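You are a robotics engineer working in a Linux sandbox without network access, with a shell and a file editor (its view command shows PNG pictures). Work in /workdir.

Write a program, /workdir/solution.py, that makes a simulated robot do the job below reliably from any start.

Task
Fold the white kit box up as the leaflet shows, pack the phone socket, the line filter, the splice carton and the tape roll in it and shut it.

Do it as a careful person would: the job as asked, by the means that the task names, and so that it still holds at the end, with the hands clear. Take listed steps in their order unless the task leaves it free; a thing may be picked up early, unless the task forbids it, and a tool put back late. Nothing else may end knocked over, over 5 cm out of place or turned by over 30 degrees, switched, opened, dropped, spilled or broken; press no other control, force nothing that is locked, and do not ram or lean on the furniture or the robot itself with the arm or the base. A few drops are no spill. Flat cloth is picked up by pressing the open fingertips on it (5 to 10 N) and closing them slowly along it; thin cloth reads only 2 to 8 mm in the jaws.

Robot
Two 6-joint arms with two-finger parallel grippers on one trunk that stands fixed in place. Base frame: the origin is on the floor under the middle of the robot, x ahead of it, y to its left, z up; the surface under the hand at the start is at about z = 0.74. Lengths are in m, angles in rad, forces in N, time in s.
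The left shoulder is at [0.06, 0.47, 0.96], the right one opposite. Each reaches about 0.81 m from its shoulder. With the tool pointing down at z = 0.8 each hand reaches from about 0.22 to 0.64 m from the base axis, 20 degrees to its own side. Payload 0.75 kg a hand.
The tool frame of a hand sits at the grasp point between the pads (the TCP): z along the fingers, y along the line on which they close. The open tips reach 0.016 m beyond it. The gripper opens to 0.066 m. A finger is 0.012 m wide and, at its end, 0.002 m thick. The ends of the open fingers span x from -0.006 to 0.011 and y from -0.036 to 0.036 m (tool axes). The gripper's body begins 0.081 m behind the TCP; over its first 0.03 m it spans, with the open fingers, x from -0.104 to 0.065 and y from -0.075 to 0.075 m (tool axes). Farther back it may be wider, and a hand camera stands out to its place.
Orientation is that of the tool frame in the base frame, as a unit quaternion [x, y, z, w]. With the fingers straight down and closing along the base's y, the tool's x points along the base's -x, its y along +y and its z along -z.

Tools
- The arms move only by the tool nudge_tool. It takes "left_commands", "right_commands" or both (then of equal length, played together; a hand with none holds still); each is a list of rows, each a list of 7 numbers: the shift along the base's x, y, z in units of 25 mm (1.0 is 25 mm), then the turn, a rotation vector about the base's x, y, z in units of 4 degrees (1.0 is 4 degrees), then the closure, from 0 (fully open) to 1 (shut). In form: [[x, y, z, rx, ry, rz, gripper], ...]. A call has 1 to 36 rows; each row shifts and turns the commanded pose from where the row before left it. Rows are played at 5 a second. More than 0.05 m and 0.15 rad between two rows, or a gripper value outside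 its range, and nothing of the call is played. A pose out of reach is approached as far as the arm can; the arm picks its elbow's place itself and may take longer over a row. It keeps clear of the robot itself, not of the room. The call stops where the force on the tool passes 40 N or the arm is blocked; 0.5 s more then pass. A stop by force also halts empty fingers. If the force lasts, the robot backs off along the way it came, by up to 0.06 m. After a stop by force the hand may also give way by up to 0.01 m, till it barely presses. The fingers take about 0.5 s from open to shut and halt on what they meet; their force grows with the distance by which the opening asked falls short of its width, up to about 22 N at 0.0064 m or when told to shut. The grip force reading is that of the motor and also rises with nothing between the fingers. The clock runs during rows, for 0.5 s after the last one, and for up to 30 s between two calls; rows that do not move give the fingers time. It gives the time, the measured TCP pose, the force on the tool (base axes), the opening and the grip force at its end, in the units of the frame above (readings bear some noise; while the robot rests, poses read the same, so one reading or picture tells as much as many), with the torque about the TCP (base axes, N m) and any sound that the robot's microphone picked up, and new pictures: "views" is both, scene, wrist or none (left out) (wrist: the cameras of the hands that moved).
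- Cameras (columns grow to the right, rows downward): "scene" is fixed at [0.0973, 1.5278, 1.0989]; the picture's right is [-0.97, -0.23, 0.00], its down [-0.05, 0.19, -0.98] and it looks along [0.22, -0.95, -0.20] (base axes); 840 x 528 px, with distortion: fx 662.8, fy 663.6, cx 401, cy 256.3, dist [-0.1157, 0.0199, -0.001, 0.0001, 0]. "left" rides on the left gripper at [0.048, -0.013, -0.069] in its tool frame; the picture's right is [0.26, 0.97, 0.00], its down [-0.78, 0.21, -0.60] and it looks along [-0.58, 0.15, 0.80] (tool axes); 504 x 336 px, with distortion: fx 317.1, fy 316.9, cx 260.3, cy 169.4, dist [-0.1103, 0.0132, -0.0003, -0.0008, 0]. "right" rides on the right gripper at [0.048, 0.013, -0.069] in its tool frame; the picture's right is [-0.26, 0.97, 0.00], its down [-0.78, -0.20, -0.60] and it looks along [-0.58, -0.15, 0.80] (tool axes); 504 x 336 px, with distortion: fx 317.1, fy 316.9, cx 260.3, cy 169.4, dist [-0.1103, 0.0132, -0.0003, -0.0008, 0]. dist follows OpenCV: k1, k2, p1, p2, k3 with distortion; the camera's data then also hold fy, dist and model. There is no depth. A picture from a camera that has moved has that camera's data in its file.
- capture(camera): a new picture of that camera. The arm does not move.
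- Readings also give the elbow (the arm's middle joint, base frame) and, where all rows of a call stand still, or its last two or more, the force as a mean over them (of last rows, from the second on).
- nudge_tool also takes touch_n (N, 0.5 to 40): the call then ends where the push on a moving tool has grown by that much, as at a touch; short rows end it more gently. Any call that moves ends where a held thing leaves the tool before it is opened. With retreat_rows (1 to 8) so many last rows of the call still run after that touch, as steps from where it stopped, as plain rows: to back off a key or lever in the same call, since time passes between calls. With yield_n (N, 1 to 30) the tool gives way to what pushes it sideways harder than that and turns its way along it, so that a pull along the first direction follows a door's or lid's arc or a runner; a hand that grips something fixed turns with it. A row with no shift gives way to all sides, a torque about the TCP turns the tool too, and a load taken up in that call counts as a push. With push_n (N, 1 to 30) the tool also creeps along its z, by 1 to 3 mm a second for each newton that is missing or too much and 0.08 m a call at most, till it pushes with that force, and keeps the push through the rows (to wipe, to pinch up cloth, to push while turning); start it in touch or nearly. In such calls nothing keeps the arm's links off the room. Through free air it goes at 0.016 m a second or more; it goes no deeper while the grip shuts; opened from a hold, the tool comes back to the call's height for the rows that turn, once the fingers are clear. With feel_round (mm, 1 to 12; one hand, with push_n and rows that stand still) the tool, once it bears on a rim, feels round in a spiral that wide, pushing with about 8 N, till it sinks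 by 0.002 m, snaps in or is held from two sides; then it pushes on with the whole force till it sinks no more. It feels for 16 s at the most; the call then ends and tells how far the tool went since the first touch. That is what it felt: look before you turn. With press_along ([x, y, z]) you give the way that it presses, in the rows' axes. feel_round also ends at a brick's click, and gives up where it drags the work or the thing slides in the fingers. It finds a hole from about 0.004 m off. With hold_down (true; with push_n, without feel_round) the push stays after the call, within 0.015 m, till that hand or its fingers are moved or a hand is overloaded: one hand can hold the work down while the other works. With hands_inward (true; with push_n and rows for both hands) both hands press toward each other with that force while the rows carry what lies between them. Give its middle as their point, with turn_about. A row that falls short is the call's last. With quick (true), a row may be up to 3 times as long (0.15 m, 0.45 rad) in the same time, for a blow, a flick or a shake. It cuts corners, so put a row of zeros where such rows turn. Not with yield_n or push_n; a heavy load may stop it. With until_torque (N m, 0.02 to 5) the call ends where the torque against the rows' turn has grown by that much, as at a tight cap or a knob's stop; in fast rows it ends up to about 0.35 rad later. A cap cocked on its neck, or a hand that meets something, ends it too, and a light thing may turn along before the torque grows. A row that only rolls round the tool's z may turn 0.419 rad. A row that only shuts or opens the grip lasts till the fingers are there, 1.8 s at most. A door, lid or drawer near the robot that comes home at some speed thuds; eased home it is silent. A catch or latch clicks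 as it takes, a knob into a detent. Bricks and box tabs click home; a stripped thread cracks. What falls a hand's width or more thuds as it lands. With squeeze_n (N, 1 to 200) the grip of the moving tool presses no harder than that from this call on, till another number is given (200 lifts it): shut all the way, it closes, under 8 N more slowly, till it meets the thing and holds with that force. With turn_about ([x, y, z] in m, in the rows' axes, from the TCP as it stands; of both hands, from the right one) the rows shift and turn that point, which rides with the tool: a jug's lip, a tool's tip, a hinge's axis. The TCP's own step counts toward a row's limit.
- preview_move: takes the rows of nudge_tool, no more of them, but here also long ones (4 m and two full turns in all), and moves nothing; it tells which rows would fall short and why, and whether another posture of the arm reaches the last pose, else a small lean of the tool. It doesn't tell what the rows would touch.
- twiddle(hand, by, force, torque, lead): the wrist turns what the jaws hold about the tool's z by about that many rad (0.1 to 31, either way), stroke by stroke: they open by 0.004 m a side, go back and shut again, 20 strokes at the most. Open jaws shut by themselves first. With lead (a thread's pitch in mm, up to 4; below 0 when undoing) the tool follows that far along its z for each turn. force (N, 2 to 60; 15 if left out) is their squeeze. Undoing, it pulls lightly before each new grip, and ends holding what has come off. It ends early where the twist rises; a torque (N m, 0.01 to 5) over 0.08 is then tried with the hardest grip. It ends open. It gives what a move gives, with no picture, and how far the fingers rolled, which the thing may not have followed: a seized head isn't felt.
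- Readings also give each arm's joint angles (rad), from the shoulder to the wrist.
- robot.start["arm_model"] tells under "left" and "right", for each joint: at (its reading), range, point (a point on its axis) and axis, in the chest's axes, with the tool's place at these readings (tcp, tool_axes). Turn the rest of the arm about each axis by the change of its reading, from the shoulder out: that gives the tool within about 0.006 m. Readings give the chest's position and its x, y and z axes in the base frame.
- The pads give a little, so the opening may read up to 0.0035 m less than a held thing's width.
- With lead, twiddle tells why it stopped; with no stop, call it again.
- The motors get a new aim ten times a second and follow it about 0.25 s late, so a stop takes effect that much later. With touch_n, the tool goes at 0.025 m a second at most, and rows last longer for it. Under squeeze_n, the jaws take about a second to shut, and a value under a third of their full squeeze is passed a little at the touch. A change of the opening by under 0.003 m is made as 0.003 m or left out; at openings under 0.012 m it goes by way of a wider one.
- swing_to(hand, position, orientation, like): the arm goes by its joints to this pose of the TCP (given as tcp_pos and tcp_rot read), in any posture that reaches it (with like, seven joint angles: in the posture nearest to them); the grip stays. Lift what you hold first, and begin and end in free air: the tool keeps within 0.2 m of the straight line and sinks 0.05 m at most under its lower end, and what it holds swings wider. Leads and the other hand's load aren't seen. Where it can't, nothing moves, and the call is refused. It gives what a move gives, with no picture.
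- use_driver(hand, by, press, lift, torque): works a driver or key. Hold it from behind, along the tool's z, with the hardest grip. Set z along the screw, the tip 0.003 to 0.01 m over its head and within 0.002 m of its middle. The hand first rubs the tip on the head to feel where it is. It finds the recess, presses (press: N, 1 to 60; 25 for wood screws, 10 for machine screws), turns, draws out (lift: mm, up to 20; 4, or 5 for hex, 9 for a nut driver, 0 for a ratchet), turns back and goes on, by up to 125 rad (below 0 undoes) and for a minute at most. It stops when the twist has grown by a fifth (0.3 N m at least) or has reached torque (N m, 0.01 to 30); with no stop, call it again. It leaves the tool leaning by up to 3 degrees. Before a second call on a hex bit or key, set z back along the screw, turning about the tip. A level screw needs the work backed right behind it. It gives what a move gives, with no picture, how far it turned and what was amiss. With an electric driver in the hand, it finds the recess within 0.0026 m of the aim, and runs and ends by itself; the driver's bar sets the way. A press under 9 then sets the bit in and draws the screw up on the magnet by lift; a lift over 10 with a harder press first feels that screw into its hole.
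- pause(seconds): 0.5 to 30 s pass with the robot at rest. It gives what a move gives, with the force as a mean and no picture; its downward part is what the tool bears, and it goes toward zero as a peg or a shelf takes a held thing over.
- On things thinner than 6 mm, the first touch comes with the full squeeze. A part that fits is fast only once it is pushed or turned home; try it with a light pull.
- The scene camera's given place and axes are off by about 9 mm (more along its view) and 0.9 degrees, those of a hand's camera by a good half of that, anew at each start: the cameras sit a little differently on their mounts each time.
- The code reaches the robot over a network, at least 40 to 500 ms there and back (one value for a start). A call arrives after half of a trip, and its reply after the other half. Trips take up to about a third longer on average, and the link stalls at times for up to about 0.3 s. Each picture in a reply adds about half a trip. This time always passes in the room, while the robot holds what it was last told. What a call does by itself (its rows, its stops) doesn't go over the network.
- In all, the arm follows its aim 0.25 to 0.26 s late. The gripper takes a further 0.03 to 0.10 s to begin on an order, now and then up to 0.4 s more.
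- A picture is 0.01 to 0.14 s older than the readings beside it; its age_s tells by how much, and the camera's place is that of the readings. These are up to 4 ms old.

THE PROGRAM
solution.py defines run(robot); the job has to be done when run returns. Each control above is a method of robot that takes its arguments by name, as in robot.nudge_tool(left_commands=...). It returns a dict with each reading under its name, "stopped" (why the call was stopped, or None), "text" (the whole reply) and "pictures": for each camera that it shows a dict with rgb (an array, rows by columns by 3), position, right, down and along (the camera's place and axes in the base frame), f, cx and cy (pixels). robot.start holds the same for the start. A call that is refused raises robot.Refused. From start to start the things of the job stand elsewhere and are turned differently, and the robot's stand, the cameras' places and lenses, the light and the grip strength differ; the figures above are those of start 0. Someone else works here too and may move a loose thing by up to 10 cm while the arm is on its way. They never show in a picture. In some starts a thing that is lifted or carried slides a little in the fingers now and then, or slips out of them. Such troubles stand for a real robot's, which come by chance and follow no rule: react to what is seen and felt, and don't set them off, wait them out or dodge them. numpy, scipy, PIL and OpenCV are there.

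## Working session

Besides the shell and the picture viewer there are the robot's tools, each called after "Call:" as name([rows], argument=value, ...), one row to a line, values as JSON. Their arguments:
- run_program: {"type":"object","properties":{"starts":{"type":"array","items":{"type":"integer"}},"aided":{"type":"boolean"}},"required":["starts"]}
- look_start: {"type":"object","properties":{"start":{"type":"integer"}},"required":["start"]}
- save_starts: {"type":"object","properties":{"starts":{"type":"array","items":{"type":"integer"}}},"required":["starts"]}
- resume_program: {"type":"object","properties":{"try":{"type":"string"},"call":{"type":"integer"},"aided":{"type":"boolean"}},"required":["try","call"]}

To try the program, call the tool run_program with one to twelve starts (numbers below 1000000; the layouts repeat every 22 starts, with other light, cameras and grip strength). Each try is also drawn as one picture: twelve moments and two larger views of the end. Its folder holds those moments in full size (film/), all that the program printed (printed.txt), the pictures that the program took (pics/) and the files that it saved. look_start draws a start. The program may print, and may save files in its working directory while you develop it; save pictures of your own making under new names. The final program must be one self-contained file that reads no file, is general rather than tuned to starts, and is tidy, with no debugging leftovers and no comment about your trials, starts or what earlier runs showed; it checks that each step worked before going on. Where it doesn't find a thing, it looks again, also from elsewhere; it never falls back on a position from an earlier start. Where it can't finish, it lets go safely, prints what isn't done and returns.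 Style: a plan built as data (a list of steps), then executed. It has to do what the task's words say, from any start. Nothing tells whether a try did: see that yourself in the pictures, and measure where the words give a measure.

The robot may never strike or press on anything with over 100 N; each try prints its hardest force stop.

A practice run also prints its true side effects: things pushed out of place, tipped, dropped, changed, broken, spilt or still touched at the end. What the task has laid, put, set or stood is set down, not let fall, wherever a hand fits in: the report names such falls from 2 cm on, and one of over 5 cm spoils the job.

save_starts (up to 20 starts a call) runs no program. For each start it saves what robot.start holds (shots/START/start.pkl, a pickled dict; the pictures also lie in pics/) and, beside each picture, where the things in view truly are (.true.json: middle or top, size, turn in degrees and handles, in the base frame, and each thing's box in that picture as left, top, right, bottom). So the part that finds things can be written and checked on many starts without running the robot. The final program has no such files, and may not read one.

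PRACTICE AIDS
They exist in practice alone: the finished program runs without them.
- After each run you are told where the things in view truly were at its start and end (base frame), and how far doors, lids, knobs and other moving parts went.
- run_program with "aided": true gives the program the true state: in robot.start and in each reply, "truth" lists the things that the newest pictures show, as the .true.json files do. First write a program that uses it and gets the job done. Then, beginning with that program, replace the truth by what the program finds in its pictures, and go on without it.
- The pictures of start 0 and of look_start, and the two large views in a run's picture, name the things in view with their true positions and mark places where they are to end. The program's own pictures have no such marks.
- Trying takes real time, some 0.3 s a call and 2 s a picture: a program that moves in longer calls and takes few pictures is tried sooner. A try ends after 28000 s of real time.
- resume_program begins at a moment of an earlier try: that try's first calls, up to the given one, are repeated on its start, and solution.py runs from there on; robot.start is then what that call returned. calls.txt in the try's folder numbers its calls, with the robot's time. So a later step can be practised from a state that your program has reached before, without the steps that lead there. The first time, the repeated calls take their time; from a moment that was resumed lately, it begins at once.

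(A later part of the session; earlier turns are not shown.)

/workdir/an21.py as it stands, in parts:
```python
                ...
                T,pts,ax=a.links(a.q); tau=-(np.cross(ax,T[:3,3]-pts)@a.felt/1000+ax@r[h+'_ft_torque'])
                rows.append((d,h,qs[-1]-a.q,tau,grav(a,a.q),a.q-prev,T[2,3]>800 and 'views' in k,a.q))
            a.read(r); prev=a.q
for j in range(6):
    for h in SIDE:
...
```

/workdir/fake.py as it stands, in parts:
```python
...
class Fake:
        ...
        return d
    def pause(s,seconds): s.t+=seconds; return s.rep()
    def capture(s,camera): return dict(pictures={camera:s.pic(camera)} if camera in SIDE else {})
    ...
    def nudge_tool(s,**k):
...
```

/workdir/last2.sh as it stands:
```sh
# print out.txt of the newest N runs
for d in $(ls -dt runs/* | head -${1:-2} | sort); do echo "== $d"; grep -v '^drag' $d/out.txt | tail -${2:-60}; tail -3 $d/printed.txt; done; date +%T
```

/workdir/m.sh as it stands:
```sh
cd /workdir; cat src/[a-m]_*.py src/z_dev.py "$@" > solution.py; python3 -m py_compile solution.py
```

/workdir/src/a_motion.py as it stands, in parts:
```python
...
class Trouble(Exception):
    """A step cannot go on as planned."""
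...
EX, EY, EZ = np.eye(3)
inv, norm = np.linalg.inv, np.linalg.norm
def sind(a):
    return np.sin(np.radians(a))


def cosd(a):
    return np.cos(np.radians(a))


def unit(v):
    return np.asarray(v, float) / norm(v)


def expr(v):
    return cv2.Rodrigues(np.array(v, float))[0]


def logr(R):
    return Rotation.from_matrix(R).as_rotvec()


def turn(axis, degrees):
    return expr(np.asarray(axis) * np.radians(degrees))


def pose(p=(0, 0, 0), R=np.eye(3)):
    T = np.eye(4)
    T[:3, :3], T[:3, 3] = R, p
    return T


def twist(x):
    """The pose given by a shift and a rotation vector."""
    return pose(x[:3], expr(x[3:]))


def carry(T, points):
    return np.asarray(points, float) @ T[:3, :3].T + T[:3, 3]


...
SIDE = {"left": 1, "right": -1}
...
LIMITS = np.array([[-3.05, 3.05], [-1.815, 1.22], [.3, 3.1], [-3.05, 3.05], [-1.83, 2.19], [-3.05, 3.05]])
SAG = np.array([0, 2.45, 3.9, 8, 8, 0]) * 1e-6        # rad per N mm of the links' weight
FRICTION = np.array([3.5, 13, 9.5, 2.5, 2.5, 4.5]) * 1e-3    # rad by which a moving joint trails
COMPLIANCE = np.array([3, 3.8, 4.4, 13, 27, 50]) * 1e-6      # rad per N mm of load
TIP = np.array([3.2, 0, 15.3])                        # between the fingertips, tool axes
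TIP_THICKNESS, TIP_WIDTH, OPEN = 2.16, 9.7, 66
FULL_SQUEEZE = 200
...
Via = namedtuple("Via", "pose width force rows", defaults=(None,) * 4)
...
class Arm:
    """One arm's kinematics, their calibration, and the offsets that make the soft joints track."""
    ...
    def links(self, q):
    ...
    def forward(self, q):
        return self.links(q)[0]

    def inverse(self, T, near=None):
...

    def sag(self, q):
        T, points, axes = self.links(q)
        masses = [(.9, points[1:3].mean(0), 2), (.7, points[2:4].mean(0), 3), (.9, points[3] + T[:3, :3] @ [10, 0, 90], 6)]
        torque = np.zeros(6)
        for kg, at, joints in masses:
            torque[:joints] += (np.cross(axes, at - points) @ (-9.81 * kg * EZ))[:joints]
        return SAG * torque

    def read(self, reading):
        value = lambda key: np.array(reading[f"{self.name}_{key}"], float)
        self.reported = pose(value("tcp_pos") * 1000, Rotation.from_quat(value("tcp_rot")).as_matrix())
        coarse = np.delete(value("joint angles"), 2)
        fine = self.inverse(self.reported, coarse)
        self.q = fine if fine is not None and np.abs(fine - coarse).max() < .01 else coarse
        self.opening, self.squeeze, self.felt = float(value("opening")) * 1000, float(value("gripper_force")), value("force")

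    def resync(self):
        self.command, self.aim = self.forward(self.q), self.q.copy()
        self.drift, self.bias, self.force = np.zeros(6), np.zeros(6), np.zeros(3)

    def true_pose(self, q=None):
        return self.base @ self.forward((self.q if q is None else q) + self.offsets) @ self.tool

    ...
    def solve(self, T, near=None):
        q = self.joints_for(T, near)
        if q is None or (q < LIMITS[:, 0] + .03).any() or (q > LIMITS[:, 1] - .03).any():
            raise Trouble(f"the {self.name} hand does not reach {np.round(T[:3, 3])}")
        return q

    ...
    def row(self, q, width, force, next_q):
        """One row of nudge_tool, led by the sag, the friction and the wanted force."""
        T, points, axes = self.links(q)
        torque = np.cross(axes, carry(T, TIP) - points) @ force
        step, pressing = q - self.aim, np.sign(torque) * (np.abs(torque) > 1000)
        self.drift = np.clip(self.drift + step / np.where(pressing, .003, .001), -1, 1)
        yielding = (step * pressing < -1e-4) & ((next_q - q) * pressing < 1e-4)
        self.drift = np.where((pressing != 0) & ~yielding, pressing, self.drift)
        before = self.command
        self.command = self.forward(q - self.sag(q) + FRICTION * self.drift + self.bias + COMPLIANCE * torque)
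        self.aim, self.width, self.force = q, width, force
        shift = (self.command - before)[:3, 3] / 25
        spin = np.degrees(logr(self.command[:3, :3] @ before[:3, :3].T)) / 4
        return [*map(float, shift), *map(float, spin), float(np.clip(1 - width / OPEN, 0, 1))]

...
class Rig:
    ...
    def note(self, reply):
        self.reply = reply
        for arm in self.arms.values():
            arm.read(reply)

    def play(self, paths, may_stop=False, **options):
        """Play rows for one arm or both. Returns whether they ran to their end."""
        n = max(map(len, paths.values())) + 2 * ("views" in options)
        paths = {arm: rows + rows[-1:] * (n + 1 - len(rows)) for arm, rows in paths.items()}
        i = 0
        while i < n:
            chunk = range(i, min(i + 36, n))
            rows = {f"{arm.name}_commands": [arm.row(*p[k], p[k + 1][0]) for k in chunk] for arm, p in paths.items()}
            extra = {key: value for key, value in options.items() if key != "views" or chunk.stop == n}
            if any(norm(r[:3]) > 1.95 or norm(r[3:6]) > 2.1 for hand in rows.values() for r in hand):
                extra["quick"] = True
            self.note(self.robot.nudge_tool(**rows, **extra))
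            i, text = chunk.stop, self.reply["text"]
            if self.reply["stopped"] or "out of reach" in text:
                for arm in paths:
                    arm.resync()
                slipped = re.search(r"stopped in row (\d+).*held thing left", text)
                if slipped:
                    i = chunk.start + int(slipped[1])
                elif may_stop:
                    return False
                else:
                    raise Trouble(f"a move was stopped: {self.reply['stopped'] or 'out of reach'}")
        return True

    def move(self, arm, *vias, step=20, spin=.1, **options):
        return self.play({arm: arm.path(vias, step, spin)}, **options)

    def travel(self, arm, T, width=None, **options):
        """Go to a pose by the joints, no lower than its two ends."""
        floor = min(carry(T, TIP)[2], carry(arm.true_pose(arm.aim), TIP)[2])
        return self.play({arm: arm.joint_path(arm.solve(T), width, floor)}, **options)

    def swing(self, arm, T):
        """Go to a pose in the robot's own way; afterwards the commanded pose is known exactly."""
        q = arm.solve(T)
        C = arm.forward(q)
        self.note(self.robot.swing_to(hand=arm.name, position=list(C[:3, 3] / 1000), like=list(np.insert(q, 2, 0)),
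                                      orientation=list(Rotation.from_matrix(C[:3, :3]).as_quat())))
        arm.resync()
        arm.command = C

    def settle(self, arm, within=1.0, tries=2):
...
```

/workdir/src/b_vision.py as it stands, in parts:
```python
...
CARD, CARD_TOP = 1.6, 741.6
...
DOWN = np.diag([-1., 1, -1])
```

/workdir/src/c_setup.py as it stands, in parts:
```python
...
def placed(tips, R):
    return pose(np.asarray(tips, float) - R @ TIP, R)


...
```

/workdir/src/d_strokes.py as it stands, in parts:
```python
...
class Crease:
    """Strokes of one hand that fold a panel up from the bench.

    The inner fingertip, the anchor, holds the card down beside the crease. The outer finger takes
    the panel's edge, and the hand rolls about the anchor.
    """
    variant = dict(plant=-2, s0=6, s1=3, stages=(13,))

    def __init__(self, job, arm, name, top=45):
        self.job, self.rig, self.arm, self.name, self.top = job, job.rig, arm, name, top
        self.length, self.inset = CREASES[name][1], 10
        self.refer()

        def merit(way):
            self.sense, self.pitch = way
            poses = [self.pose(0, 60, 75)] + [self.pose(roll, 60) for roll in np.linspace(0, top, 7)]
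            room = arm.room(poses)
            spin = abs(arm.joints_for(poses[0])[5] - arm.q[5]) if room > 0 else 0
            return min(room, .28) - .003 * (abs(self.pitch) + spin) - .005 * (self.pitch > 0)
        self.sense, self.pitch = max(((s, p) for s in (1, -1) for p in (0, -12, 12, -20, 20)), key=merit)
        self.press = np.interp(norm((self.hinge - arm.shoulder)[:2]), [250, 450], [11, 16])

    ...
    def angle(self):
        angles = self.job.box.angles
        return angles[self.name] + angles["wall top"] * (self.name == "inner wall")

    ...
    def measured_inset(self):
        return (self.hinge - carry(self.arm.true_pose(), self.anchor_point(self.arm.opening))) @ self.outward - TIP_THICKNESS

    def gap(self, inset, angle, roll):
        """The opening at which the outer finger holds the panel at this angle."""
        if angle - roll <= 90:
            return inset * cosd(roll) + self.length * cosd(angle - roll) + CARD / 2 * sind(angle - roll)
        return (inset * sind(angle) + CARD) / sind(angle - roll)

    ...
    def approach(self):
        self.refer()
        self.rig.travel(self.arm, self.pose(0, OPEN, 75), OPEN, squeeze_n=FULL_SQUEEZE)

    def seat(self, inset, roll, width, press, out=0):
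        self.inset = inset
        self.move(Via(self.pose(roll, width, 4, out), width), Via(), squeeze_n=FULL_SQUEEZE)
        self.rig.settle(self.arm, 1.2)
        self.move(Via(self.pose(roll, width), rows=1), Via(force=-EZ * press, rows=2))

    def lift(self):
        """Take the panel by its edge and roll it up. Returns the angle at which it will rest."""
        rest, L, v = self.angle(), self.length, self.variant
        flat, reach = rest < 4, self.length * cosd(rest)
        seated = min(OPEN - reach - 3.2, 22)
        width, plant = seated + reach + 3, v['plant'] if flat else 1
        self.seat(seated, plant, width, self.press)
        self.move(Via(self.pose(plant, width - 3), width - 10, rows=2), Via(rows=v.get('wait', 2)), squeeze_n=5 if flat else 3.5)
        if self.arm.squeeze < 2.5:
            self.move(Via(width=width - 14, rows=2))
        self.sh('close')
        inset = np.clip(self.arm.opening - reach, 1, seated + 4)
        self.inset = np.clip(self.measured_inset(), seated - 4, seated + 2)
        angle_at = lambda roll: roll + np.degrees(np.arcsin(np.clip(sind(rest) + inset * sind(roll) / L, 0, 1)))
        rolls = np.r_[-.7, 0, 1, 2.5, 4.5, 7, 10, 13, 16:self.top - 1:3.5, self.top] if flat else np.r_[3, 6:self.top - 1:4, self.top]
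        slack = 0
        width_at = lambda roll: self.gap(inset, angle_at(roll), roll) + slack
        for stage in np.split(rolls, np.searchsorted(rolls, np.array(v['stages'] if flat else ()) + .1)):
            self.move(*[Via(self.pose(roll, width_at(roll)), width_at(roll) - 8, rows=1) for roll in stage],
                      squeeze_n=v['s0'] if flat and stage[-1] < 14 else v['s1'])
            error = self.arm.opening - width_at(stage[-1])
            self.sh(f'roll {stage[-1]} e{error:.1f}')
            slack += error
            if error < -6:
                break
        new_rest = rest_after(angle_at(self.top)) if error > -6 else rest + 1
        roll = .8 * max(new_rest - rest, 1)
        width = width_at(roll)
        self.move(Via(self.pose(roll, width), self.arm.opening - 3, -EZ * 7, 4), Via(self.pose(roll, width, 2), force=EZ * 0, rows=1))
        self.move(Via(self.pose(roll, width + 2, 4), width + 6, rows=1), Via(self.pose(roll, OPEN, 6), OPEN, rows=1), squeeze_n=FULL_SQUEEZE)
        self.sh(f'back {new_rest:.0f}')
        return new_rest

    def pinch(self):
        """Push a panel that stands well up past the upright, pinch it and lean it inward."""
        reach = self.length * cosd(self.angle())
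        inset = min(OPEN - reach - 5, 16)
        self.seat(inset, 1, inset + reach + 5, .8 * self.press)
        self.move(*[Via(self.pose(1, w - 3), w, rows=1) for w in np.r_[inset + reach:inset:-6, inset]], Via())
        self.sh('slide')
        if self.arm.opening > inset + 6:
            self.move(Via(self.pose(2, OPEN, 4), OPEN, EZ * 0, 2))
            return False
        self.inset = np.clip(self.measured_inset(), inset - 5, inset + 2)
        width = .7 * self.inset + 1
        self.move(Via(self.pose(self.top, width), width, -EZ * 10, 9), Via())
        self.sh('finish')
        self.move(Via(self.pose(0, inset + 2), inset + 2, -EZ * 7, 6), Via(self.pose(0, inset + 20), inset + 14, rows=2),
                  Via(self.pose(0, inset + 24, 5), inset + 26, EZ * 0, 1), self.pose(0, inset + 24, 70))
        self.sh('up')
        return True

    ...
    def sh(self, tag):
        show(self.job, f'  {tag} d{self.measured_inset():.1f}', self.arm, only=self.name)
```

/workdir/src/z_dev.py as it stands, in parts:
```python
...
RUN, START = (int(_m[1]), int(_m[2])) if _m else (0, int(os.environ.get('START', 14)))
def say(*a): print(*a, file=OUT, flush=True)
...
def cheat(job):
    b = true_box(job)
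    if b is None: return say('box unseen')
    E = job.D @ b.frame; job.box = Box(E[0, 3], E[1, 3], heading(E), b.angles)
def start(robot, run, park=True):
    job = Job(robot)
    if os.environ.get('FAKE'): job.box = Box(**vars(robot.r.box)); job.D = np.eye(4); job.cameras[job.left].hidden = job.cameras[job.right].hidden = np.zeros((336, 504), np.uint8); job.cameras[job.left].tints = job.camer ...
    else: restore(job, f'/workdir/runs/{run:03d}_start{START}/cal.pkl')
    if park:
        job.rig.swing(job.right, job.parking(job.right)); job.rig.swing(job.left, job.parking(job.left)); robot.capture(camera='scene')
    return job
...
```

```bash
cd /workdir && python3 - <<'E'
s=open('an21.py').read().split('for j in range(6):')[0].replace("'views' in k,a.q))","'views' in k,a.q,a.felt,np.array(r[h+'_ft_torque']),a))")
s+='''
def J(r):
    T,pts,ax=r[10].links(r[7]); return np.cross(ax,T[:3,3]-pts)/1000,ax
for h in SIDE:
  R=[r for r in rows if r[1]==h]
  for name in('pinv','three','full','damped .05','damped .2'):
    X=[];y=[]
    for r in R:
        Jv,Jw=J(r); A=np.c_[Jv,Jw]
        M={'pinv':np.linalg.pinv(Jv),'three':np.c_[np.linalg.inv(Jv[:3]),np.zeros((3,3))],'full':np.linalg.inv(A)[:3]}.get(name)
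        if M is None: l=float(name.split()[1]); M=np.linalg.solve(A.T@A+np.diag([0,0,0,l,l,l])**2,A.T)[:3]
        X.append(np.c_[M*r[2],M*r[4]]); y.append(-r[8])
    X=np.concatenate(X);y=np.concatenate(y);c=np.linalg.lstsq(X,y,rcond=None)[0]; print(h,name,np.round(c,1),'res',np.round((X@c-y).std(),2),np.round(np.median(abs(X@c-y)),2),np.round(y.std(),1))
for r in [r for r in rows if r[1]=='left'][3:12]: print(np.round(r[2]*1e3),r[8],r[9],np.round(r[4],1))
'''
open('an22.py','w').write(s)
E
python3 an22.py
```

```text
left pinv [ 56.3 170.5 209.8 119.1 129.3  -0.    0.    0.4   0.2   1.4   2.7   0. ] res 3.94 2.87 7.3
left three [ 43.5 131.5  67.5  -0.    0.    0.    0.    0.3  -0.    0.    0.    0. ] res 4.2 2.91 7.3
left full [ 18.7 132.   34.2 -83.1 -69.2  27.3  -0.    0.4   0.1  -3.2  -0.6   0. ] res 3.63 1.99 7.3
left damped .05 [ 19.2 132.6  35.2 -85.9 -68.9  27.3  -0.    0.4   0.1  -3.3  -0.6   0. ] res 3.63 1.98 7.3
left damped .2 [  25.8  140.1   49.1 -104.1  -57.3   22.6   -0.     0.4    0.1   -5.    -0.7    0. ] res 3.61 1.85 7.3
right pinv [  1.1 135.4 415.8  38.4 355.2   0.   -0.    0.3   0.9   4.2   2.8   0. ] res 4.07 2.29 7.1
right three [ 28.4 122.4  47.4   0.    0.    0.    0.    0.3   0.    0.    0.    0. ] res 4.78 3.42 7.1
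right full [  56.1  136.8   12.   -44.1 -111.5   18.3   -0.     0.3   -0.1   -3.6   -0.3    0. ] res 3.75 2.65 7.1
right damped .05 [  57.4  140.9   10.7  -47.7 -108.1   19.8    0.     0.3   -0.1   -3.8   -0.1    0. ] res 3.71 2.66 7.1
right damped .2 [ 69.5 183.   -1.4 -96.2 -44.1  34.7  -0.    0.4  -0.1  -6.2   1.4   0. ] res 3.53 2.62 7.1
[-11. -11.   1.  19.  -0. -13.] [ 6.7 -1.9  0.3] [-0.02  0.03 -0.09] [ 0.   2.8  3.3 -0.3 -0.  -0. ]
[  3.  -2. -31.  -7.   9.  -1.] [-4.4  7.6 -0.6] [-0.06  0.05  0.15] [ 0.   6.6  3.8 -0.2  0.3 -0. ]
[  6.  -8. -19.  -4.   6.  -7.] [-4.6 10.1 -0.2] [-0.14  0.01  0.05] [ 0.   7.6  3.1  0.3 -0.4  0. ]
[ -4. -22.   0.   5.   6.   2.] [ 5.7  1.4 -2.6] [0.03 0.11 0.  ] [ 0.   3.4  2.  -0.2 -0.4 -0. ]
[  3.  -3. -18.  -8.   2.  -6.] [-3.6  6.1 -0.7] [-0.14  0.    0.04] [ 0.   5.   3.3  0.6 -0.2  0. ]
[ -3.  -2. -19.   3.   7.  -7.] [-9.5 -1.3 -2. ] [ 0.1  -0.09  0.07] [ 0.   5.8  3.2  0.1 -0.4 -0. ]
[ -3. -15. -15.  -8.   3.  -7.] [-6.7 11.1 -2.8] [-0.11  0.04  0.07] [ 0.   7.9  3.4  0.6 -0.2 -0. ]
[ -4. -13. -16.  -4.   3. -11.] [-5.8 13.4 -1. ] [-0.1  -0.12 -0.02] [ 0.   8.4  3.3  0.6 -0.3 -0. ]
[ -3. -26.  -5.   1.   3.  -3.] [ 8.3  0.9 -0.4] [0.04 0.08 0.  ] [ 0.   5.3  3.3  0.1 -0.1 -0. ]
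```

```bash
cd /workdir && cat > an23.py <<'E'
import sys,pickle,os,glob
exec(open('src/a_motion.py').read()); np.set_printoptions(suppress=True,linewidth=200)
X=[]
for d in sorted(glob.glob('runs/03[23]_*')):
    log=pickle.load(open(d+'/log.pkl','rb')); cal=pickle.load(open(d+'/cal.pkl','rb'))
    for h in SIDE:
        a=Arm(h,log[0][2]); o,_,b,t=cal['cams'][h][0].reshape(4,6); a.offsets,a.base,a.tool=o,twist(b),twist(t); prev=a.q
        for n,k,r in log[1:]:
            if h+'_tcp_pos' not in r: continue
            a.read(r)
            if h+'_commands' in k and not r['stopped']:
                z=carry(a.true_pose(),TIP)[2]-741.6; T,pts,ax=a.links(a.q); Jv=np.cross(ax,T[:3,3]-pts)/1000
                C=a.forward(a.q); qs=[a.q]
                for w in k[h+'_commands'][::-1]: w=np.array(w); C=pose(C[:3,3]-w[:3]*25,expr(-np.radians(w[3:6]*4))@C[:3,:3]); q=a.inverse(C,qs[-1]); qs.append(qs[-1] if q is None else q)
                dq=a.q-np.array(qs); s=np.array([next((np.sign(v) for v in dq[:,j] if abs(v)>.04),0) for j in range(6)])
                rad=unit((T[:3,3]-a.shoulder)*[1,1,0])
                if z>30 and s[:3].all(): X.append((d[-2:],h,s,Jv@a.felt,np.array([a.felt@rad,a.felt@np.cross(EZ,rad),a.felt[2]]),a.felt,Jv,ax,np.array(r[h+'_ft_torque']),a.sag(a.q)))
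for s1 in(1,-1):
    for s2 in(1,-1):
        S=[x for x in X if x[2][1]==s1 and x[2][2]==s2]
        if S: print(s1,s2,len(S),'tau',np.round(np.mean([x[3][:3] for x in S],0),1),np.round(np.std([x[3][:3] for x in S],0),1),'F rad,tan,z',np.round(np.mean([x[4] for x in S],0),1),np.round(np.std([x[4] for x in S],0),1))
for name in('pinv','three','full'):
    A=np.concatenate([np.c_[M*x[2],M[:,1:3]*x[2][1:3]*x[9][1:3]*50,M[:,1:3]] for x in X for M in [{'pinv':np.linalg.pinv(x[6]),'three':np.c_[np.linalg.inv(x[6][:3]),np.zeros((3,3))],'full':np.linalg.inv(np.c_[x[6],x[7]])[:3]}[name]]]); y=-np.concatenate([x[5] for x in X])
    c=np.linalg.lstsq(A,y,rcond=None)[0]; print(name,np.round(c,2),np.round((A@c-y).std(),2),np.round(y.std(),2))
E
python3 an23.py
```

```text
1 1 2 tau [ 0.4  0.1 -1.3] [0.2 1.2 0.4] F rad,tan,z [ 5.6  0.3 -0.2] [4.7 0.8 3. ]
1 -1 104 tau [-0.2  0.9  3. ] [1.1 0.7 0.9] F rad,tan,z [-12.4   0.2  -1. ] [4.2 2.1 1.8]
-1 1 92 tau [-0.1  0.1 -2.4] [0.7 0.3 0.4] F rad,tan,z [ 8.2  0.3 -0.6] [2.3 1.7 1.8]
-1 -1 2 tau [-1.2  1.3 -0.3] [0.4 0.4 0.4] F rad,tan,z [ 7.6 -1.9 -1.7] [1.6 0.7 0.7]
pinv [ 0.24 -1.6   2.77  0.17 -0.12  0.    2.82  1.88 -0.78 -0.97] 2.46 6.61
three [ 0.17 -1.63  2.63  0.   -0.    0.    2.21 -0.63 -0.71 -0.19] 2.36 6.61
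full [ 0.13  1.11  2.13 -0.02 -0.16  0.18  0.18 -1.91 -0.13  0.17] 2.36 6.61
```

```bash
cd /workdir && cat > src/x3.py <<'E'
def main(robot):
    job=start(robot,33); a=job.left; rig=job.rig; rng=np.random.default_rng(START); out=[]
    at,R={14:([0,50,0],DOWN),4:([0,290,0],turn(EZ,-90)@DOWN),9:([0,60,0],turn(EY,-35)@turn(EZ,-90)@DOWN),6:([-30,250,0],turn(EX,-30)@DOWN)}[START]
    p=carry(job.box.frame,at); rig.swing(a,placed(p+EZ*40,R))
    def cmd(q,n=3):
        C=a.forward(q); b=a.command; a.command=C
        row=[*map(float,(C-b)[:3,3]/25),*map(float,np.degrees(logr(C[:3,:3]@b[:3,:3].T))/4),1.]
        rig.note(robot.nudge_tool(left_commands=[row]+[[0]*6+[1.]]*n,quick=True)); out.append((q,a.q,a.felt,rig.reply['left_ft_torque'],carry(a.true_pose(),TIP)[2]-CARD_TOP,rig.reply['stopped'])); return rig.reply['stopped']
    q0=a.solve(placed(p+EZ*40,R)); q0=q0-a.sag(q0)
    for i in range(40): cmd(q0+rng.uniform(-1,1,6)*[.012,.03,.022,.015,.02,.02])
    q1=a.solve(placed(p,R)); q1=q1-a.sag(q1); cmd((q0+q1)/2); T,pts,ax=a.links(q1); lever=np.cross(ax,carry(T,TIP)-pts)@-EZ
    for N in list(range(0,31,3))+list(range(27,-13,-3)):
        if cmd(q1+COMPLIANCE*lever*N): break
    else:
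      for i in range(25):
        if cmd(q1+COMPLIANCE*lever*20+rng.uniform(-1,1,6)*[.005,.02,.015,.008,.01,.02]): break
    pickle.dump(out,open('id.pkl','wb')); a.resync(); rig.move(a,placed(p+EZ*60,R))
E
sh m.sh src/x3.py; for s in 14 4 9 6; do python3 fake.py $s | grep -v '~'; done
```

```text
real 0 sim 152.59999999999974

real 0 sim 152.59999999999974

real 0 sim 152.79999999999973

real 0 sim 152.59999999999974
```

Call:
run_program(starts=[14,4,6], aided=true)

```text
start 14: the program ran to its end; ended at 131 s after 96 calls; force stops 0; side effects: none; picture: runs/034_start14/film.png
truly, at the start (base frame, m): white kit box middle [0.421, 0.092, 0.741], turned 6.0 degrees; phone socket middle [0.322, -0.235, 0.752], turned -99.0 degrees; white kit box inside top [0.421, 0.093, 0.742], turned 6.0 degrees; line filter middle [0.441, -0.206, 0.751], turned -88.0 degrees; splice carton middle [0.549, -0.219, 0.752], turned -80.0 degrees; tape roll middle [0.652, -0.23, 0.749], turned -173.0 degrees; white kit box inner wall middle [0.44, -0.084, 0.741], turned to -0.0 degrees (shut 90.0, open 0.0); white kit box left side middle [0.304, 0.079, 0.741], turned to 0.0 degrees (shut 90.0, open 0.0); white kit box wall top middle [0.437, -0.057, 0.741], turned to -0.0 degrees (shut 90.0, open 0.0); white kit box left front ear middle [0.318, -0.041, 0.741], turned to -0.0 degrees (shut 90.0, open 0.0); white kit box front wall middle [0.434, -0.028, 0.741], turned to -0.0 degrees (shut 90.0, open 0.0); white kit box left back ear middle [0.292, 0.199, 0.741], turned to 0.0 degrees (shut 90.0, open 0.0); white kit box back wall middle [0.408, 0.212, 0.741], turned to -0.0 degrees (shut 90.0, open 0.0); white kit box right front ear middle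 [0.55, -0.017, 0.741], turned to -0.0 degrees (shut 90.0, open 0.0); white kit box left lid wing middle [0.287, 0.32, 0.741], turned to 0.0 degrees (shut 90.0, open 0.0); white kit box right side middle [0.537, 0.104, 0.741], turned to 0.0 degrees (shut 90.0, open 0.0)
truly, at the end (base frame, m): white kit box middle [0.417, 0.103, 0.741], turned 6.0 degrees; phone socket middle [0.322, -0.235, 0.752], turned -99.0 degrees; white kit box inside top [0.416, 0.104, 0.742], turned 6.0 degrees; line filter middle [0.441, -0.206, 0.751], turned -88.0 degrees; splice carton middle [0.549, -0.219, 0.752], turned -80.0 degrees; tape roll middle [0.652, -0.23, 0.749], turned -173.0 degrees; white kit box back wall middle [0.404, 0.223, 0.741], turned to 0.0 degrees (shut 90.0, open 0.0); white kit box right side middle [0.533, 0.115, 0.741], turned to 0.2 degrees (shut 90.0, open 0.0); white kit box left side middle [0.3, 0.091, 0.741], turned to 0.2 degrees (shut 90.0, open 0.0); white kit box right back ear middle [0.52, 0.234, 0.741], turned to 0.2 degrees (shut 90.0, open 0.0); white kit box left back ear middle [0.288, 0.21, 0.741], turned to 0.2 degrees (shut 90.0, open 0.0); white kit box front wall middle [0.429, -0.017, 0.741], turned to 0.0 degrees (shut 90.0, open 0.0); white kit box wall top middle [0.432, -0.045, 0.741], turned to 0.0 degrees (shut 90.0, open 0.0); white kit box lid middle [0.392, 0.339, 0.741], turned to -0.0 degrees (shut 90.0, open 0.0); white kit box right front ear middle [0.545, -0.006, 0.741], turned to 0.4 degrees (shut 90.0, open 0.0); white kit box left front ear middle [0.313, -0.03, 0.741], turned to 0.3 degrees (shut 90.0, open 0.0)
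truly, parts that move: white kit box inner wall turns from 90 (shut) to 0 (open) degrees: -0 at the start, -0 to -0 on the way, -0 at the end; white kit box left side turns from 90 (shut) to 0 (open) degrees: 0 at the start, 0 to 0.2 on the way, 0.2 at the end; white kit box wall top turns from 90 (shut) to 0 (open) degrees: -0 at the start, -0 to 0.1 on the way, 0 at the end; white kit box left front ear turns from 90 (shut) to 0 (open) degrees: -0 at the start, -0 to 0.3 on the way, 0.3 at the end; white kit box front wall turns from 90 (shut) to 0 (open) degrees: -0 at the start, -0 to 0.3 on the way, 0 at the end; white kit box left back ear turns from 90 (shut) to 0 (open) degrees: 0 at the start, 0 to 0.2 on the way, 0.2 at the end; white kit box back wall turns from 90 (shut) to 0 (open) degrees: -0 at the start, -0 to 0.7 on the way, 0 at the end; white kit box right front ear turns from 90 (shut) to 0 (open) degrees: -0 at the start, -0 to 0.4 on the way, 0.4 at the end

start 4: the program ran to its end; ended at 147 s after 96 calls; force stops 0; side effects: none; picture: runs/034_start4/film.png
truly, at the start (base frame, m): white kit box middle [0.393, 0.123, 0.741], turned 7.0 degrees; phone socket middle [0.303, -0.153, 0.752], turned -78.0 degrees; white kit box inside top [0.393, 0.124, 0.742], turned 7.0 degrees; line filter middle [0.388, -0.164, 0.751], turned 77.0 degrees; splice carton middle [0.464, -0.142, 0.752], turned -90.0 degrees; tape roll middle [0.576, -0.137, 0.749], turned -141.0 degrees; white kit box back wall middle [0.378, 0.243, 0.741], turned to -0.0 degrees (shut 90.0, open 0.0); white kit box right side middle [0.509, 0.138, 0.741], turned to 0.0 degrees (shut 90.0, open 0.0); white kit box left side middle [0.277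, 0.108, 0.741], turned to 0.0 degrees (shut 90.0, open 0.0); white kit box right back ear middle [0.494, 0.257, 0.741], turned to 0.0 degrees (shut 90.0, open 0.0); white kit box left back ear middle [0.262, 0.228, 0.741], turned to 0.0 degrees (shut 90.0, open 0.0); white kit box front wall middle [0.408, 0.003, 0.741], turned to -0.0 degrees (shut 90.0, open 0.0); white kit box wall top middle [0.412, -0.025, 0.741], turned to -0.0 degrees (shut 90.0, open 0.0); white kit box right front ear middle [0.524, 0.017, 0.741], turned to -0.0 degrees (shut 90.0, open 0.0); white kit box left front ear middle [0.292, -0.012, 0.741], turned to -0.0 degrees (shut 90.0, open 0.0); white kit box lid middle [0.363, 0.359, 0.741], turned to 0.0 degrees (shut 90.0, open 0.0)
truly, at the end (base frame, m): white kit box middle [0.389, 0.124, 0.741], turned 7.0 degrees; phone socket middle [0.303, -0.153, 0.752], turned -78.0 degrees; white kit box inside top [0.389, 0.125, 0.742], turned 7.0 degrees; line filter middle [0.388, -0.164, 0.751], turned 77.0 degrees; splice carton middle [0.464, -0.142, 0.752], turned -90.0 degrees; tape roll middle [0.576, -0.137, 0.749], turned -141.0 degrees; white kit box lid middle [0.358, 0.36, 0.741], turned to 0.0 degrees (shut 90.0, open 0.0); white kit box lid flap middle [0.343, 0.472, 0.741], turned to 0.2 degrees (shut 90.0, open 0.0); white kit box right lid wing middle [0.465, 0.378, 0.741], turned to 0.2 degrees (shut 90.0, open 0.0); white kit box left lid wing middle [0.25, 0.35, 0.741], turned to 0.2 degrees (shut 90.0, open 0.0); white kit box back wall middle [0.373, 0.244, 0.741], turned to -0.0 degrees (shut 90.0, open 0.0); white kit box right back ear middle [0.489, 0.258, 0.741], turned to 0.1 degrees (shut 90.0, open 0.0);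 white kit box left back ear middle [0.258, 0.228, 0.741], turned to -0.0 degrees (shut 90.0, open 0.0); white kit box right side middle [0.505, 0.139, 0.741], turned to 0.0 degrees (shut 90.0, open 0.0); white kit box left side middle [0.273, 0.109, 0.741], turned to 0.0 degrees (shut 90.0, open 0.0); white kit box front wall middle [0.405, 0.004, 0.741], turned to 0.0 degrees (shut 90.0, open 0.0)
truly, parts that move: white kit box back wall turns from 90 (shut) to 0 (open) degrees: -0 at the start, -0 to -0 on the way, -0 at the end; white kit box right side turns from 90 (shut) to 0 (open) degrees: 0 at the start, 0 to 0 on the way, 0 at the end; white kit box left side turns from 90 (shut) to 0 (open) degrees: 0 at the start, 0 to 0 on the way, 0 at the end; white kit box right back ear turns from 90 (shut) to 0 (open) degrees: 0 at the start, 0 to 0.1 on the way, 0.1 at the end; white kit box left back ear turns from 90 (shut) to 0 (open) degrees: 0 at the start, 0 to 0 on the way, -0 at the end; white kit box front wall turns from 90 (shut) to 0 (open) degrees: -0 at the start, -0 to -0 on the way, 0 at the end; white kit box wall top turns from 90 (shut) to 0 (open) degrees: -0 at the start, -0 to -0 on the way, -0 at the end; white kit box right front ear turns from 90 (shut) to 0 (open) degrees: -0 at the start, -0 to -0 on the way, -0 at the end

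start 6: the program ran to its end; ended at 137 s after 96 calls; force stops 1, the hardest at 40 N; side effects: none; picture: runs/034_start6/film.png
truly, at the start (base frame, m): white kit box middle [0.453, 0.129, 0.741], turned 18.0 degrees; phone socket middle [0.299, -0.13, 0.752], turned 124.0 degrees; white kit box inside top [0.452, 0.13, 0.742], turned 18.0 degrees; line filter middle [0.373, -0.137, 0.751], turned -89.0 degrees; splice carton middle [0.46, -0.155, 0.752], turned 2.0 degrees; tape roll middle [0.632, -0.13, 0.749], turned 70.0 degrees; white kit box left side middle [0.341, 0.092, 0.741], turned to 0.0 degrees (shut 90.0, open 0.0); white kit box left back ear middle [0.304, 0.206, 0.741], turned to 0.0 degrees (shut 90.0, open 0.0); white kit box left front ear middle [0.38, -0.023, 0.741], turned to -0.0 degrees (shut 90.0, open 0.0); white kit box back wall middle [0.415, 0.243, 0.741], turned to -0.0 degrees (shut 90.0, open 0.0); white kit box front wall middle [0.49, 0.014, 0.741], turned to -0.0 degrees (shut 90.0, open 0.0); white kit box wall top middle [0.499, -0.013, 0.741], turned to -0.0 degrees (shut 90.0, open 0.0); white kit box left lid wing middle [0.274, 0.324, 0.741], turned to 0.0 degrees (shut 90.0, open 0.0); white kit box inner wall middle [0.508, -0.039, 0.741], turned to -0.0 degrees (shut 90.0, open 0.0); white kit box right side middle [0.564, 0.166, 0.741], turned to 0.0 degrees (shut 90.0, open 0.0); white kit box lid middle [0.378, 0.354, 0.741], turned to 0.0 degrees (shut 90.0, open 0.0)
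truly, at the end (base frame, m): white kit box middle [0.453, 0.133, 0.741], turned 18.0 degrees; phone socket middle [0.299, -0.13, 0.752], turned 124.0 degrees; white kit box inside top [0.453, 0.134, 0.742], turned 18.0 degrees; line filter middle [0.373, -0.137, 0.751], turned -89.0 degrees; splice carton middle [0.46, -0.155, 0.752], turned 2.0 degrees; tape roll middle [0.632, -0.13, 0.749], turned 70.0 degrees; white kit box lid middle [0.379, 0.358, 0.741], turned to 0.2 degrees (shut 90.0, open 0.0); white kit box left lid wing middle [0.275, 0.328, 0.741], turned to 0.9 degrees (shut 90.0, open 0.0); white kit box lid flap middle [0.344, 0.466, 0.741], turned to 0.5 degrees (shut 90.0, open 0.0); white kit box back wall middle [0.415, 0.247, 0.741], turned to -0.3 degrees (shut 90.0, open 0.0); white kit box right lid wing middle [0.481, 0.396, 0.741], turned to 0.3 degrees (shut 90.0, open 0.0); white kit box left back ear middle [0.305, 0.21, 0.741], turned to 0.2 degrees (shut 90.0, open 0.0); white kit box right back ear middle [0.526, 0.283, 0.741], turned to 0.0 degrees (shut 90.0, open 0.0); white kit box left side middle [0.342, 0.096, 0.741], turned to 0.1 degrees (shut 90.0, open 0.0); white kit box right side middle [0.564, 0.169, 0.741], turned to -0.0 degrees (shut 90.0, open 0.0); white kit box front wall middle [0.491, 0.018, 0.741], turned to 0.1 degrees (shut 90.0, open 0.0)
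truly, parts that move: white kit box left side turns from 90 (shut) to 0 (open) degrees: 0 at the start, 0 to 0.1 on the way, 0.1 at the end; white kit box left back ear turns from 90 (shut) to 0 (open) degrees: 0 at the start, 0 to 0.2 on the way, 0.2 at the end; white kit box left front ear turns from 90 (shut) to 0 (open) degrees: -0 at the start, -0 to -0 on the way, -0 at the end; white kit box back wall turns from 90 (shut) to 0 (open) degrees: -0 at the start, -0.3 to -0 on the way, -0.3 at the end; white kit box front wall turns from 90 (shut) to 0 (open) degrees: -0 at the start, -0 to 0.1 on the way, 0.1 at the end; white kit box wall top turns from 90 (shut) to 0 (open) degrees: -0 at the start, -0 to -0 on the way, -0 at the end; white kit box left lid wing turns from 90 (shut) to 0 (open) degrees: 0 at the start, 0 to 0.9 on the way, 0.9 at the end; white kit box inner wall turns from 90 (shut) to 0 (open) degrees: -0 at the start, -0 to -0 on the way, -0 at the end
```

```bash
cd /workdir && sh last2.sh 3 5; cat > an24.py <<'E'
import sys,pickle,os,glob
exec(open('src/a_motion.py').read()); np.set_printoptions(suppress=True,linewidth=200)
for d in sorted(glob.glob('runs/034_*')):
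    o=pickle.load(open(d+'/id.pkl','rb')); a=Arm('left',pickle.load(open('shots/0/start.pkl','rb')))
    E=np.array([x[0]-x[1] for x in o]); W=np.array([np.r_[x[2],x[3]] for x in o]); q=o[20][1]; T,pts,ax=a.links(q); Jv=np.cross(ax,T[:3,3]-pts)/1000
    print(d,np.round(q,2),'sag',np.round(a.sag(q)*1e3),'\n free err min/max',np.round(np.percentile(E[:40],[8,92],axis=0)*1e3).tolist())
    for nm,sl in(('free',slice(0,40)),('press',slice(67,None))):
        if len(E[sl])<12: continue
        X=np.c_[E[sl],np.ones(len(E[sl]))]; c=np.linalg.lstsq(X,W[sl],rcond=None)[0]; print(' ',nm,'res',np.round((X@c-W[sl]).std(0),2))
        print('   Jv@dF/de (rows: joint torque, cols: joint err)\n',np.round(-Jv[:3]@c[:6,:3].T).astype(int).tolist())
    rad=unit((T[:3,3]-a.shoulder)*[1,1,0])
    if d.endswith('14'):
      for x,e in list(zip(o,E))[41:67]: print('   z%.1f'%x[4],np.round((e+a.sag(x[1]))*1e3).astype(int),np.round((x[1]-o[45][1])*1e3).astype(int),'Fr %.1f Fz %.1f'%(x[2]@rad,x[2][2]),x[3])
E
python3 an24.py
```

```text
== runs/034_start14
real 187 sim 131.2
== runs/034_start4
real 212 sim 146.9
== runs/034_start6
  File "solution.py", line 288, in play
    raise Trouble(f"a move was stopped: {self.reply['stopped'] or 'out of reach'}")
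<run_path>.Trouble: a move was stopped: stopped in row 2 (left hand): the force on the tool passed its limit at 40 N (the readings are from after the stop); the commanded pose is now the measured one

real 200 sim 136.8
10:19:54
runs/034_start14 [ 0.76  0.67  1.42 -0.04  1.05  0.81] sag [ 0. 19. 12. -0. -0.  0.] 
 free err min/max [[-5.0, -36.0, -15.0, -4.0, -8.0, -9.0], [5.0, -9.0, 4.0, 4.0, 7.0, 6.0]]
  free res [1.93 1.83 0.56 0.07 0.06 0.04]
   Jv@dF/de (rows: joint torque, cols: joint err)
 [[35, 7, -7, 4, -8, -8], [-6, 61, 136, 13, 80, 8], [-13, -69, 249, 3, 242, -2]]
  press res [2.33 2.25 0.82 0.08 0.1  0.04]
   Jv@dF/de (rows: joint torque, cols: joint err)
 [[50, 1, -2, 25, 16, 8], [-21, 172, 105, 22, -41, -8], [-52, 31, 229, 51, 75, -46]]
   z8.0 [-2 12  9  2 -6  1] [  1 -14  -7   1   4   0] Fr -0.0 Fz 2.5 [0.04, 0.07, 0.01]
   z4.5 [-2 13  7  2  3  0] [ 1 -9 -2  0 -6  1] Fr -0.8 Fz 2.4 [-0.06, 0.05, -0.06]
   z2.2 [-2 15  8  2  0  1] [ 0 -6  1  0 -3  0] Fr 1.6 Fz 3.3 [0.08, 0.03, 0.05]
   z-0.5 [-2 15 12  3 -3  1] [0 0 0 0 0 0] Fr -1.3 Fz 6.1 [0.01, 0.04, 0.06]
   z-0.5 [-2 20 15  3 -4  1] [0 0 0 0 0 0] Fr 4.0 Fz 9.9 [0.0, 0.14, 0.02]
   z-0.5 [ 0 26 19  0 -4  2] [-1  0  0  3  0 -1] Fr -2.3 Fz 14.5 [-0.07, -0.03, 0.07]
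   z-0.5 [ 0 31 21  0 -4  3] [-1  0  0  3  0 -1] Fr -3.0 Fz 16.4 [-0.09, 0.02, 0.07]
   z-0.5 [-1 38 23  2 -2  3] [-1 -1  2  2 -2 -2] Fr 3.0 Fz 20.0 [-0.04, 0.19, 0.01]
   z-0.5 [-1 44 26  2 -2  1] [-1 -1  2  2 -2  0] Fr 4.0 Fz 20.6 [-0.05, 0.12, 0.05]
   z-0.5 [-1 49 29  2 -3  3] [-1 -1  2  2 -2 -2] Fr -1.3 Fz 23.9 [-0.26, 0.09, -0.02]
   z-0.4 [ 0 55 33  2 -3  1] [-1 -1  2  2 -2  0] Fr -1.9 Fz 25.7 [-0.2, 0.01, -0.08]
   z-0.5 [-1 49 29  2 -3  1] [-1 -1  2  2 -2  0] Fr -1.1 Fz 23.5 [-0.25, 0.08, 0.02]
   z-0.5 [-1 43 26  2 -3  1] [-1 -1  2  2 -2  0] Fr -0.1 Fz 20.4 [-0.11, 0.05, 0.0]
   z-0.5 [ 0 37 25  0 -4  3] [-1  0  0  3  0 -1] Fr -3.0 Fz 18.0 [-0.11, -0.09, 0.06]
   z-0.5 [ 0 31 21  0 -4  3] [-1  0  0  3  0 -1] Fr 0.5 Fz 15.3 [-0.07, 0.01, 0.04]
   z-0.6 [ 0 27 15  0  1  2] [-1 -2  4  3 -5 -1] Fr 5.6 Fz 12.9 [-0.01, 0.24, -0.01]
   z-0.5 [ 0 20 15 -1 -3  2] [-1  0  0  3  0 -1] Fr 1.8 Fz 9.2 [0.04, 0.13, 0.02]
   z-0.5 [-1 13 14 -1 -8  2] [-1  1 -3  3  4 -1] Fr -6.2 Fz 5.8 [-0.14, -0.1, -0.03]
   z-0.5 [-1  8 10  1 -5  0] [ 0  1 -1  2  2  0] Fr 0.3 Fz 5.8 [0.12, 0.12, 0.03]
   z-0.5 [-1  4  5 -1  3  1] [-1 -1  1  3 -6  0] Fr -2.9 Fz 1.8 [-0.07, -0.05, 0.04]
   z-0.5 [-1 -3  3 -3 -2  1] [-1  1 -1  5 -1  0] Fr -3.4 Fz 0.4 [0.12, 0.05, 0.07]
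   z-0.4 [-1 -8  1 -3  1  3] [-1  0 -2  5 -3 -2] Fr -0.9 Fz -1.7 [-0.01, 0.03, 0.03]
   z1.9 [ -1 -14   8  -4 -12   3] [ -1   1 -12   6  10  -3] Fr -3.2 Fz -2.2 [-0.12, -0.02, 0.08]
   z3.2 [ -1 -17   4  -2  -1   2] [ -1  -2 -11   4  -1  -1] Fr 3.5 Fz -4.9 [0.0, 0.13, -0.02]
   z7.8 [ -2 -18  10   1  -3  -1] [  0  -7 -20   1   2   1] Fr 6.7 Fz -4.5 [-0.03, 0.08, -0.02]
   z-0.5 [-4 46 27  4 -2  4] [-1 -1  1  4 -9 13] Fr 3.6 Fz 24.0 [0.03, 0.19, -0.17]
runs/034_start4 [ 0.21  0.21  2.32  0.01  0.59 -1.28] sag [ 0. 11.  8.  0. -0.  0.] 
 free err min/max [[-6.0, -23.0, -16.0, -6.0, -4.0, -9.0], [5.0, -4.0, 1.0, 5.0, 5.0, 7.0]]
  free res [1.45 0.55 0.79 0.04 0.06 0.05]
   Jv@dF/de (rows: joint torque, cols: joint err)
 [[43, 2, 7, 29, 3, 8], [12, 74, 83, 12, 57, -8], [29, -32, 189, -2, 122, -26]]
  press res [1.57 0.56 1.6  0.05 0.09 0.04]
   Jv@dF/de (rows: joint torque, cols: joint err)
 [[74, 5, -12, 59, 19, 10], [95, 167, 102, 5, -38, -11], [128, 26, 202, -11, 34, -25]]
runs/034_start6 [-0.01  0.29  2.33  0.93  0.74 -0.73] sag [ 0. 11.  7. -2. -3. -0.] 
 free err min/max [[-6.0, -22.0, -12.0, -2.0, -3.0, -8.0], [6.0, -3.0, 3.0, 7.0, 7.0, 6.0]]
  free res [1.29 0.54 1.02 0.08 0.06 0.07]
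   Jv@dF/de (rows: joint torque, cols: joint err)
 [[38, -28, 47, -16, 19, -3], [-11, 94, 78, -49, -7, -14], [-20, -42, 202, -86, 39, -23]]
  press res [1.24 0.76 1.56 0.07 0.08 0.07]
   Jv@dF/de (rows: joint torque, cols: joint err)
 [[64, -3, 38, 20, -54, 10], [30, 154, 51, 13, -127, 18], [-29, 14, 191, -29, -96, 1]]
```

```bash
cd /workdir && python3 - <<'E'
p='src/a_motion.py'; s=open(p).read()
s=s.replace("SAG = np.array([0, 2.45, 3.9, 8, 8, 0]) * 1e-6        # rad per N mm of the links' weight\nFRICTION = np.array([3.5, 13, 9.5, 2.5, 2.5, 4.5]) * 1e-3    # rad by which a moving joint trails\n",
"SAG = np.array([0, 2.9, 2.9, 8, 8, 0]) * 1e-6                # rad per N mm of the links' weight\nFRICTION = np.array([4, 4.5, 6, 3, 3, 5]) * 1e-3             # rad by which a moving joint trails\nGEAR_FRICTION = np.array([0, 1.15, .9, 0, 0, 0]) * 1e-6      # and more of that per N mm of load\n")
s=s.replace("    def sag(self, q):\n","    def weight(self, q):\n").replace("        return SAG * torque\n","        return torque\n\n    def sag(self, q):\n        return SAG * self.weight(q)\n")
s=s.replace("""        before = self.command
        self.command = self.forward(q - self.sag(q) + FRICTION * self.drift + self.bias + COMPLIANCE * torque)
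""","""        before, weight = self.command, self.weight(q)
        friction = (FRICTION + GEAR_FRICTION * np.abs(weight - torque)) * self.drift
        self.command = self.forward(q - SAG * weight + friction + self.bias + COMPLIANCE * torque)
""")
s=s.replace("""        self.command, self.aim = self.forward(self.q), self.q.copy()
""","""        \"\"\"After a stop the commanded pose is only roughly known.\"\"\"
        self.command, self.aim, self.adrift = self.forward(self.q), self.q.copy(), True
""")
s=s.replace("""                if slipped:
                    i = chunk.start + int(slipped[1])
                elif may_stop:
                    return False
                else:
                    raise Trouble(f"a move was stopped: {self.reply['stopped'] or 'out of reach'}")
""","""                if may_stop:
                    return False
                if not slipped:
                    raise Trouble(f"a move was stopped: {self.reply['stopped'] or 'out of reach'}")
                i = chunk.start + int(slipped[1])
""")
s=s.replace("""        floor = min(carry(T, TIP)[2], carry(arm.true_pose(arm.aim), TIP)[2])
""","""        if arm.adrift:
            self.swing(arm, arm.true_pose(), arm.q)
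        floor = min(carry(T, TIP)[2], carry(arm.true_pose(arm.aim), TIP)[2])
        arm.bias = np.zeros(6)
""")
s=s.replace("""    def swing(self, arm, T):
        \"\"\"Go to a pose in the robot's own way; afterwards the commanded pose is known exactly.\"\"\"
        q = arm.solve(T)
""","""    def swing(self, arm, T, near=None):
        \"\"\"Go to a pose in the robot's own way; afterwards the commanded pose is known exactly.\"\"\"
        q = arm.solve(T, near)
""").replace("        arm.command = C\n","        arm.command, arm.adrift = C, False\n")
open(p,'w').write(s)

p='src/d_strokes.py'; s=open(p).read()
a=s.index("    def lift(self):"); b=s.index("    def pinch(self):")
s=s[:a]+'''    def lift(self):
        """Take the panel by its edge and roll it up. Returns the angle at which it will rest."""
        rest, L, v = self.angle(), self.length, self.variant
        flat, reach = rest < 4, self.length * cosd(rest)
        seated = min(OPEN - reach - 3.2, 22)
        width, plant = seated + reach + 3, v['plant'] if flat else 1
        force = lambda roll: -EZ * np.interp(roll, [15, 40], [v['n'], self.press]) - self.outward * v['h']
        self.seat(seated, plant, width, v['n'])
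        self.move(Via(self.pose(plant, width - 3), width - 10, force(0), 2), Via(rows=4), squeeze_n=5)
        self.sh('close')
        inset = np.clip(self.arm.opening - reach, 1, seated + 4)
        self.inset = np.clip(self.measured_inset(), seated - 3, seated + 1)
        angle_at = lambda roll: roll + np.degrees(np.arcsin(np.clip(sind(rest) + inset * sind(roll) / L, 0, 1)))
        rolls = np.r_[0, 1, 2.5, 4.5, 7, 10, 13, 16:self.top - 1:3.5, self.top] if flat else np.r_[3, 6:self.top - 1:4, self.top]
        slack = 0
        width_at = lambda roll: self.gap(inset, angle_at(roll), roll) + slack
        for stage in np.split(rolls, np.searchsorted(rolls, np.array(v['stages'] if flat else ()) + .1)):
            done = self.move(*[Via(self.pose(roll, width_at(roll)), width_at(roll) - 8, force(roll), 1) for roll in stage],
                             squeeze_n=v['s0'] if flat and stage[-1] < 25 else v['s1'], may_stop=True)
            error = self.arm.opening - width_at(stage[-1])
            self.sh(f'roll {stage[-1]} e{error:.1f}')
            slack += error
            if not done or self.arm.squeeze < 1.5:
                break
        self.release()

    def release(self):
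        """Ease the anchor, let the panel spring back and rise clear of it."""
        T, width = self.arm.true_pose(), self.arm.opening
        aside = T[:3, 1] * self.sense * (OPEN - width) / 2
        self.move(Via(force=-EZ * 6, rows=1), Via(pose(aside / 2) @ T, width + 1, rows=1), Via(pose(aside) @ T, (width + OPEN) / 2, rows=1),
                  Via(pose(aside + EZ * 3) @ T, OPEN, EZ * 0, 1), pose(aside + EZ * 15 + self.outward * 8) @ T, self.pose(0, OPEN, 70), squeeze_n=FULL_SQUEEZE)
        self.sh('back')

'''+s[b:]
s=s.replace("variant = dict(plant=-2, s0=6, s1=3, stages=(13,))","variant = dict(plant=-1.4, s0=6, s1=5, n=20, h=3, stages=(13, 23))")
s=s.replace("[250, 450], [11, 16])","[250, 450], [11, 14])")
open(p,'w').write(s)
E
cat > src/x2.py <<'E'
V=[dict(plant=-1.4,s0=7,s1=5,n=20,h=3,stages=(23,)),dict(plant=-1.2,s0=7,s1=5,n=22,h=0,stages=(4.5,13,23))]
def main(robot):
    job=start(robot,33); k=START//2
    say(robot.preview_move(left_commands=[[0]*7])['text'][:300])
    for name in ('left side','right side','left lid wing','right lid wing','lid flap'):
        cheat(job); c=Crease(job,job.left,name); k+=1; c.variant=V[k%2]; say('#',name,k%2,c.sense,c.pitch,round(c.press))
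        try:
            for i in range(2):
                cheat(job); c.approach(); c.lift(); cheat(job)
                if c.angle()>10: break
        except Trouble as e: say(e); c.move(pose(EZ*50-EX*20)@job.left.true_pose())
E
sed -i 's/    def pause(s,seconds)/    def preview_move(s,**k): return dict(text="")\n&/' fake.py
sh m.sh src/x2.py; for s in 14 4 6; do python3 fake.py $s | grep -v 'roll\|close\|back\|^#'; done
```

```text
real 1 sim 175.80000000000015


real 1 sim 176.2000000000001


real 1 sim 171.40000000000012
```

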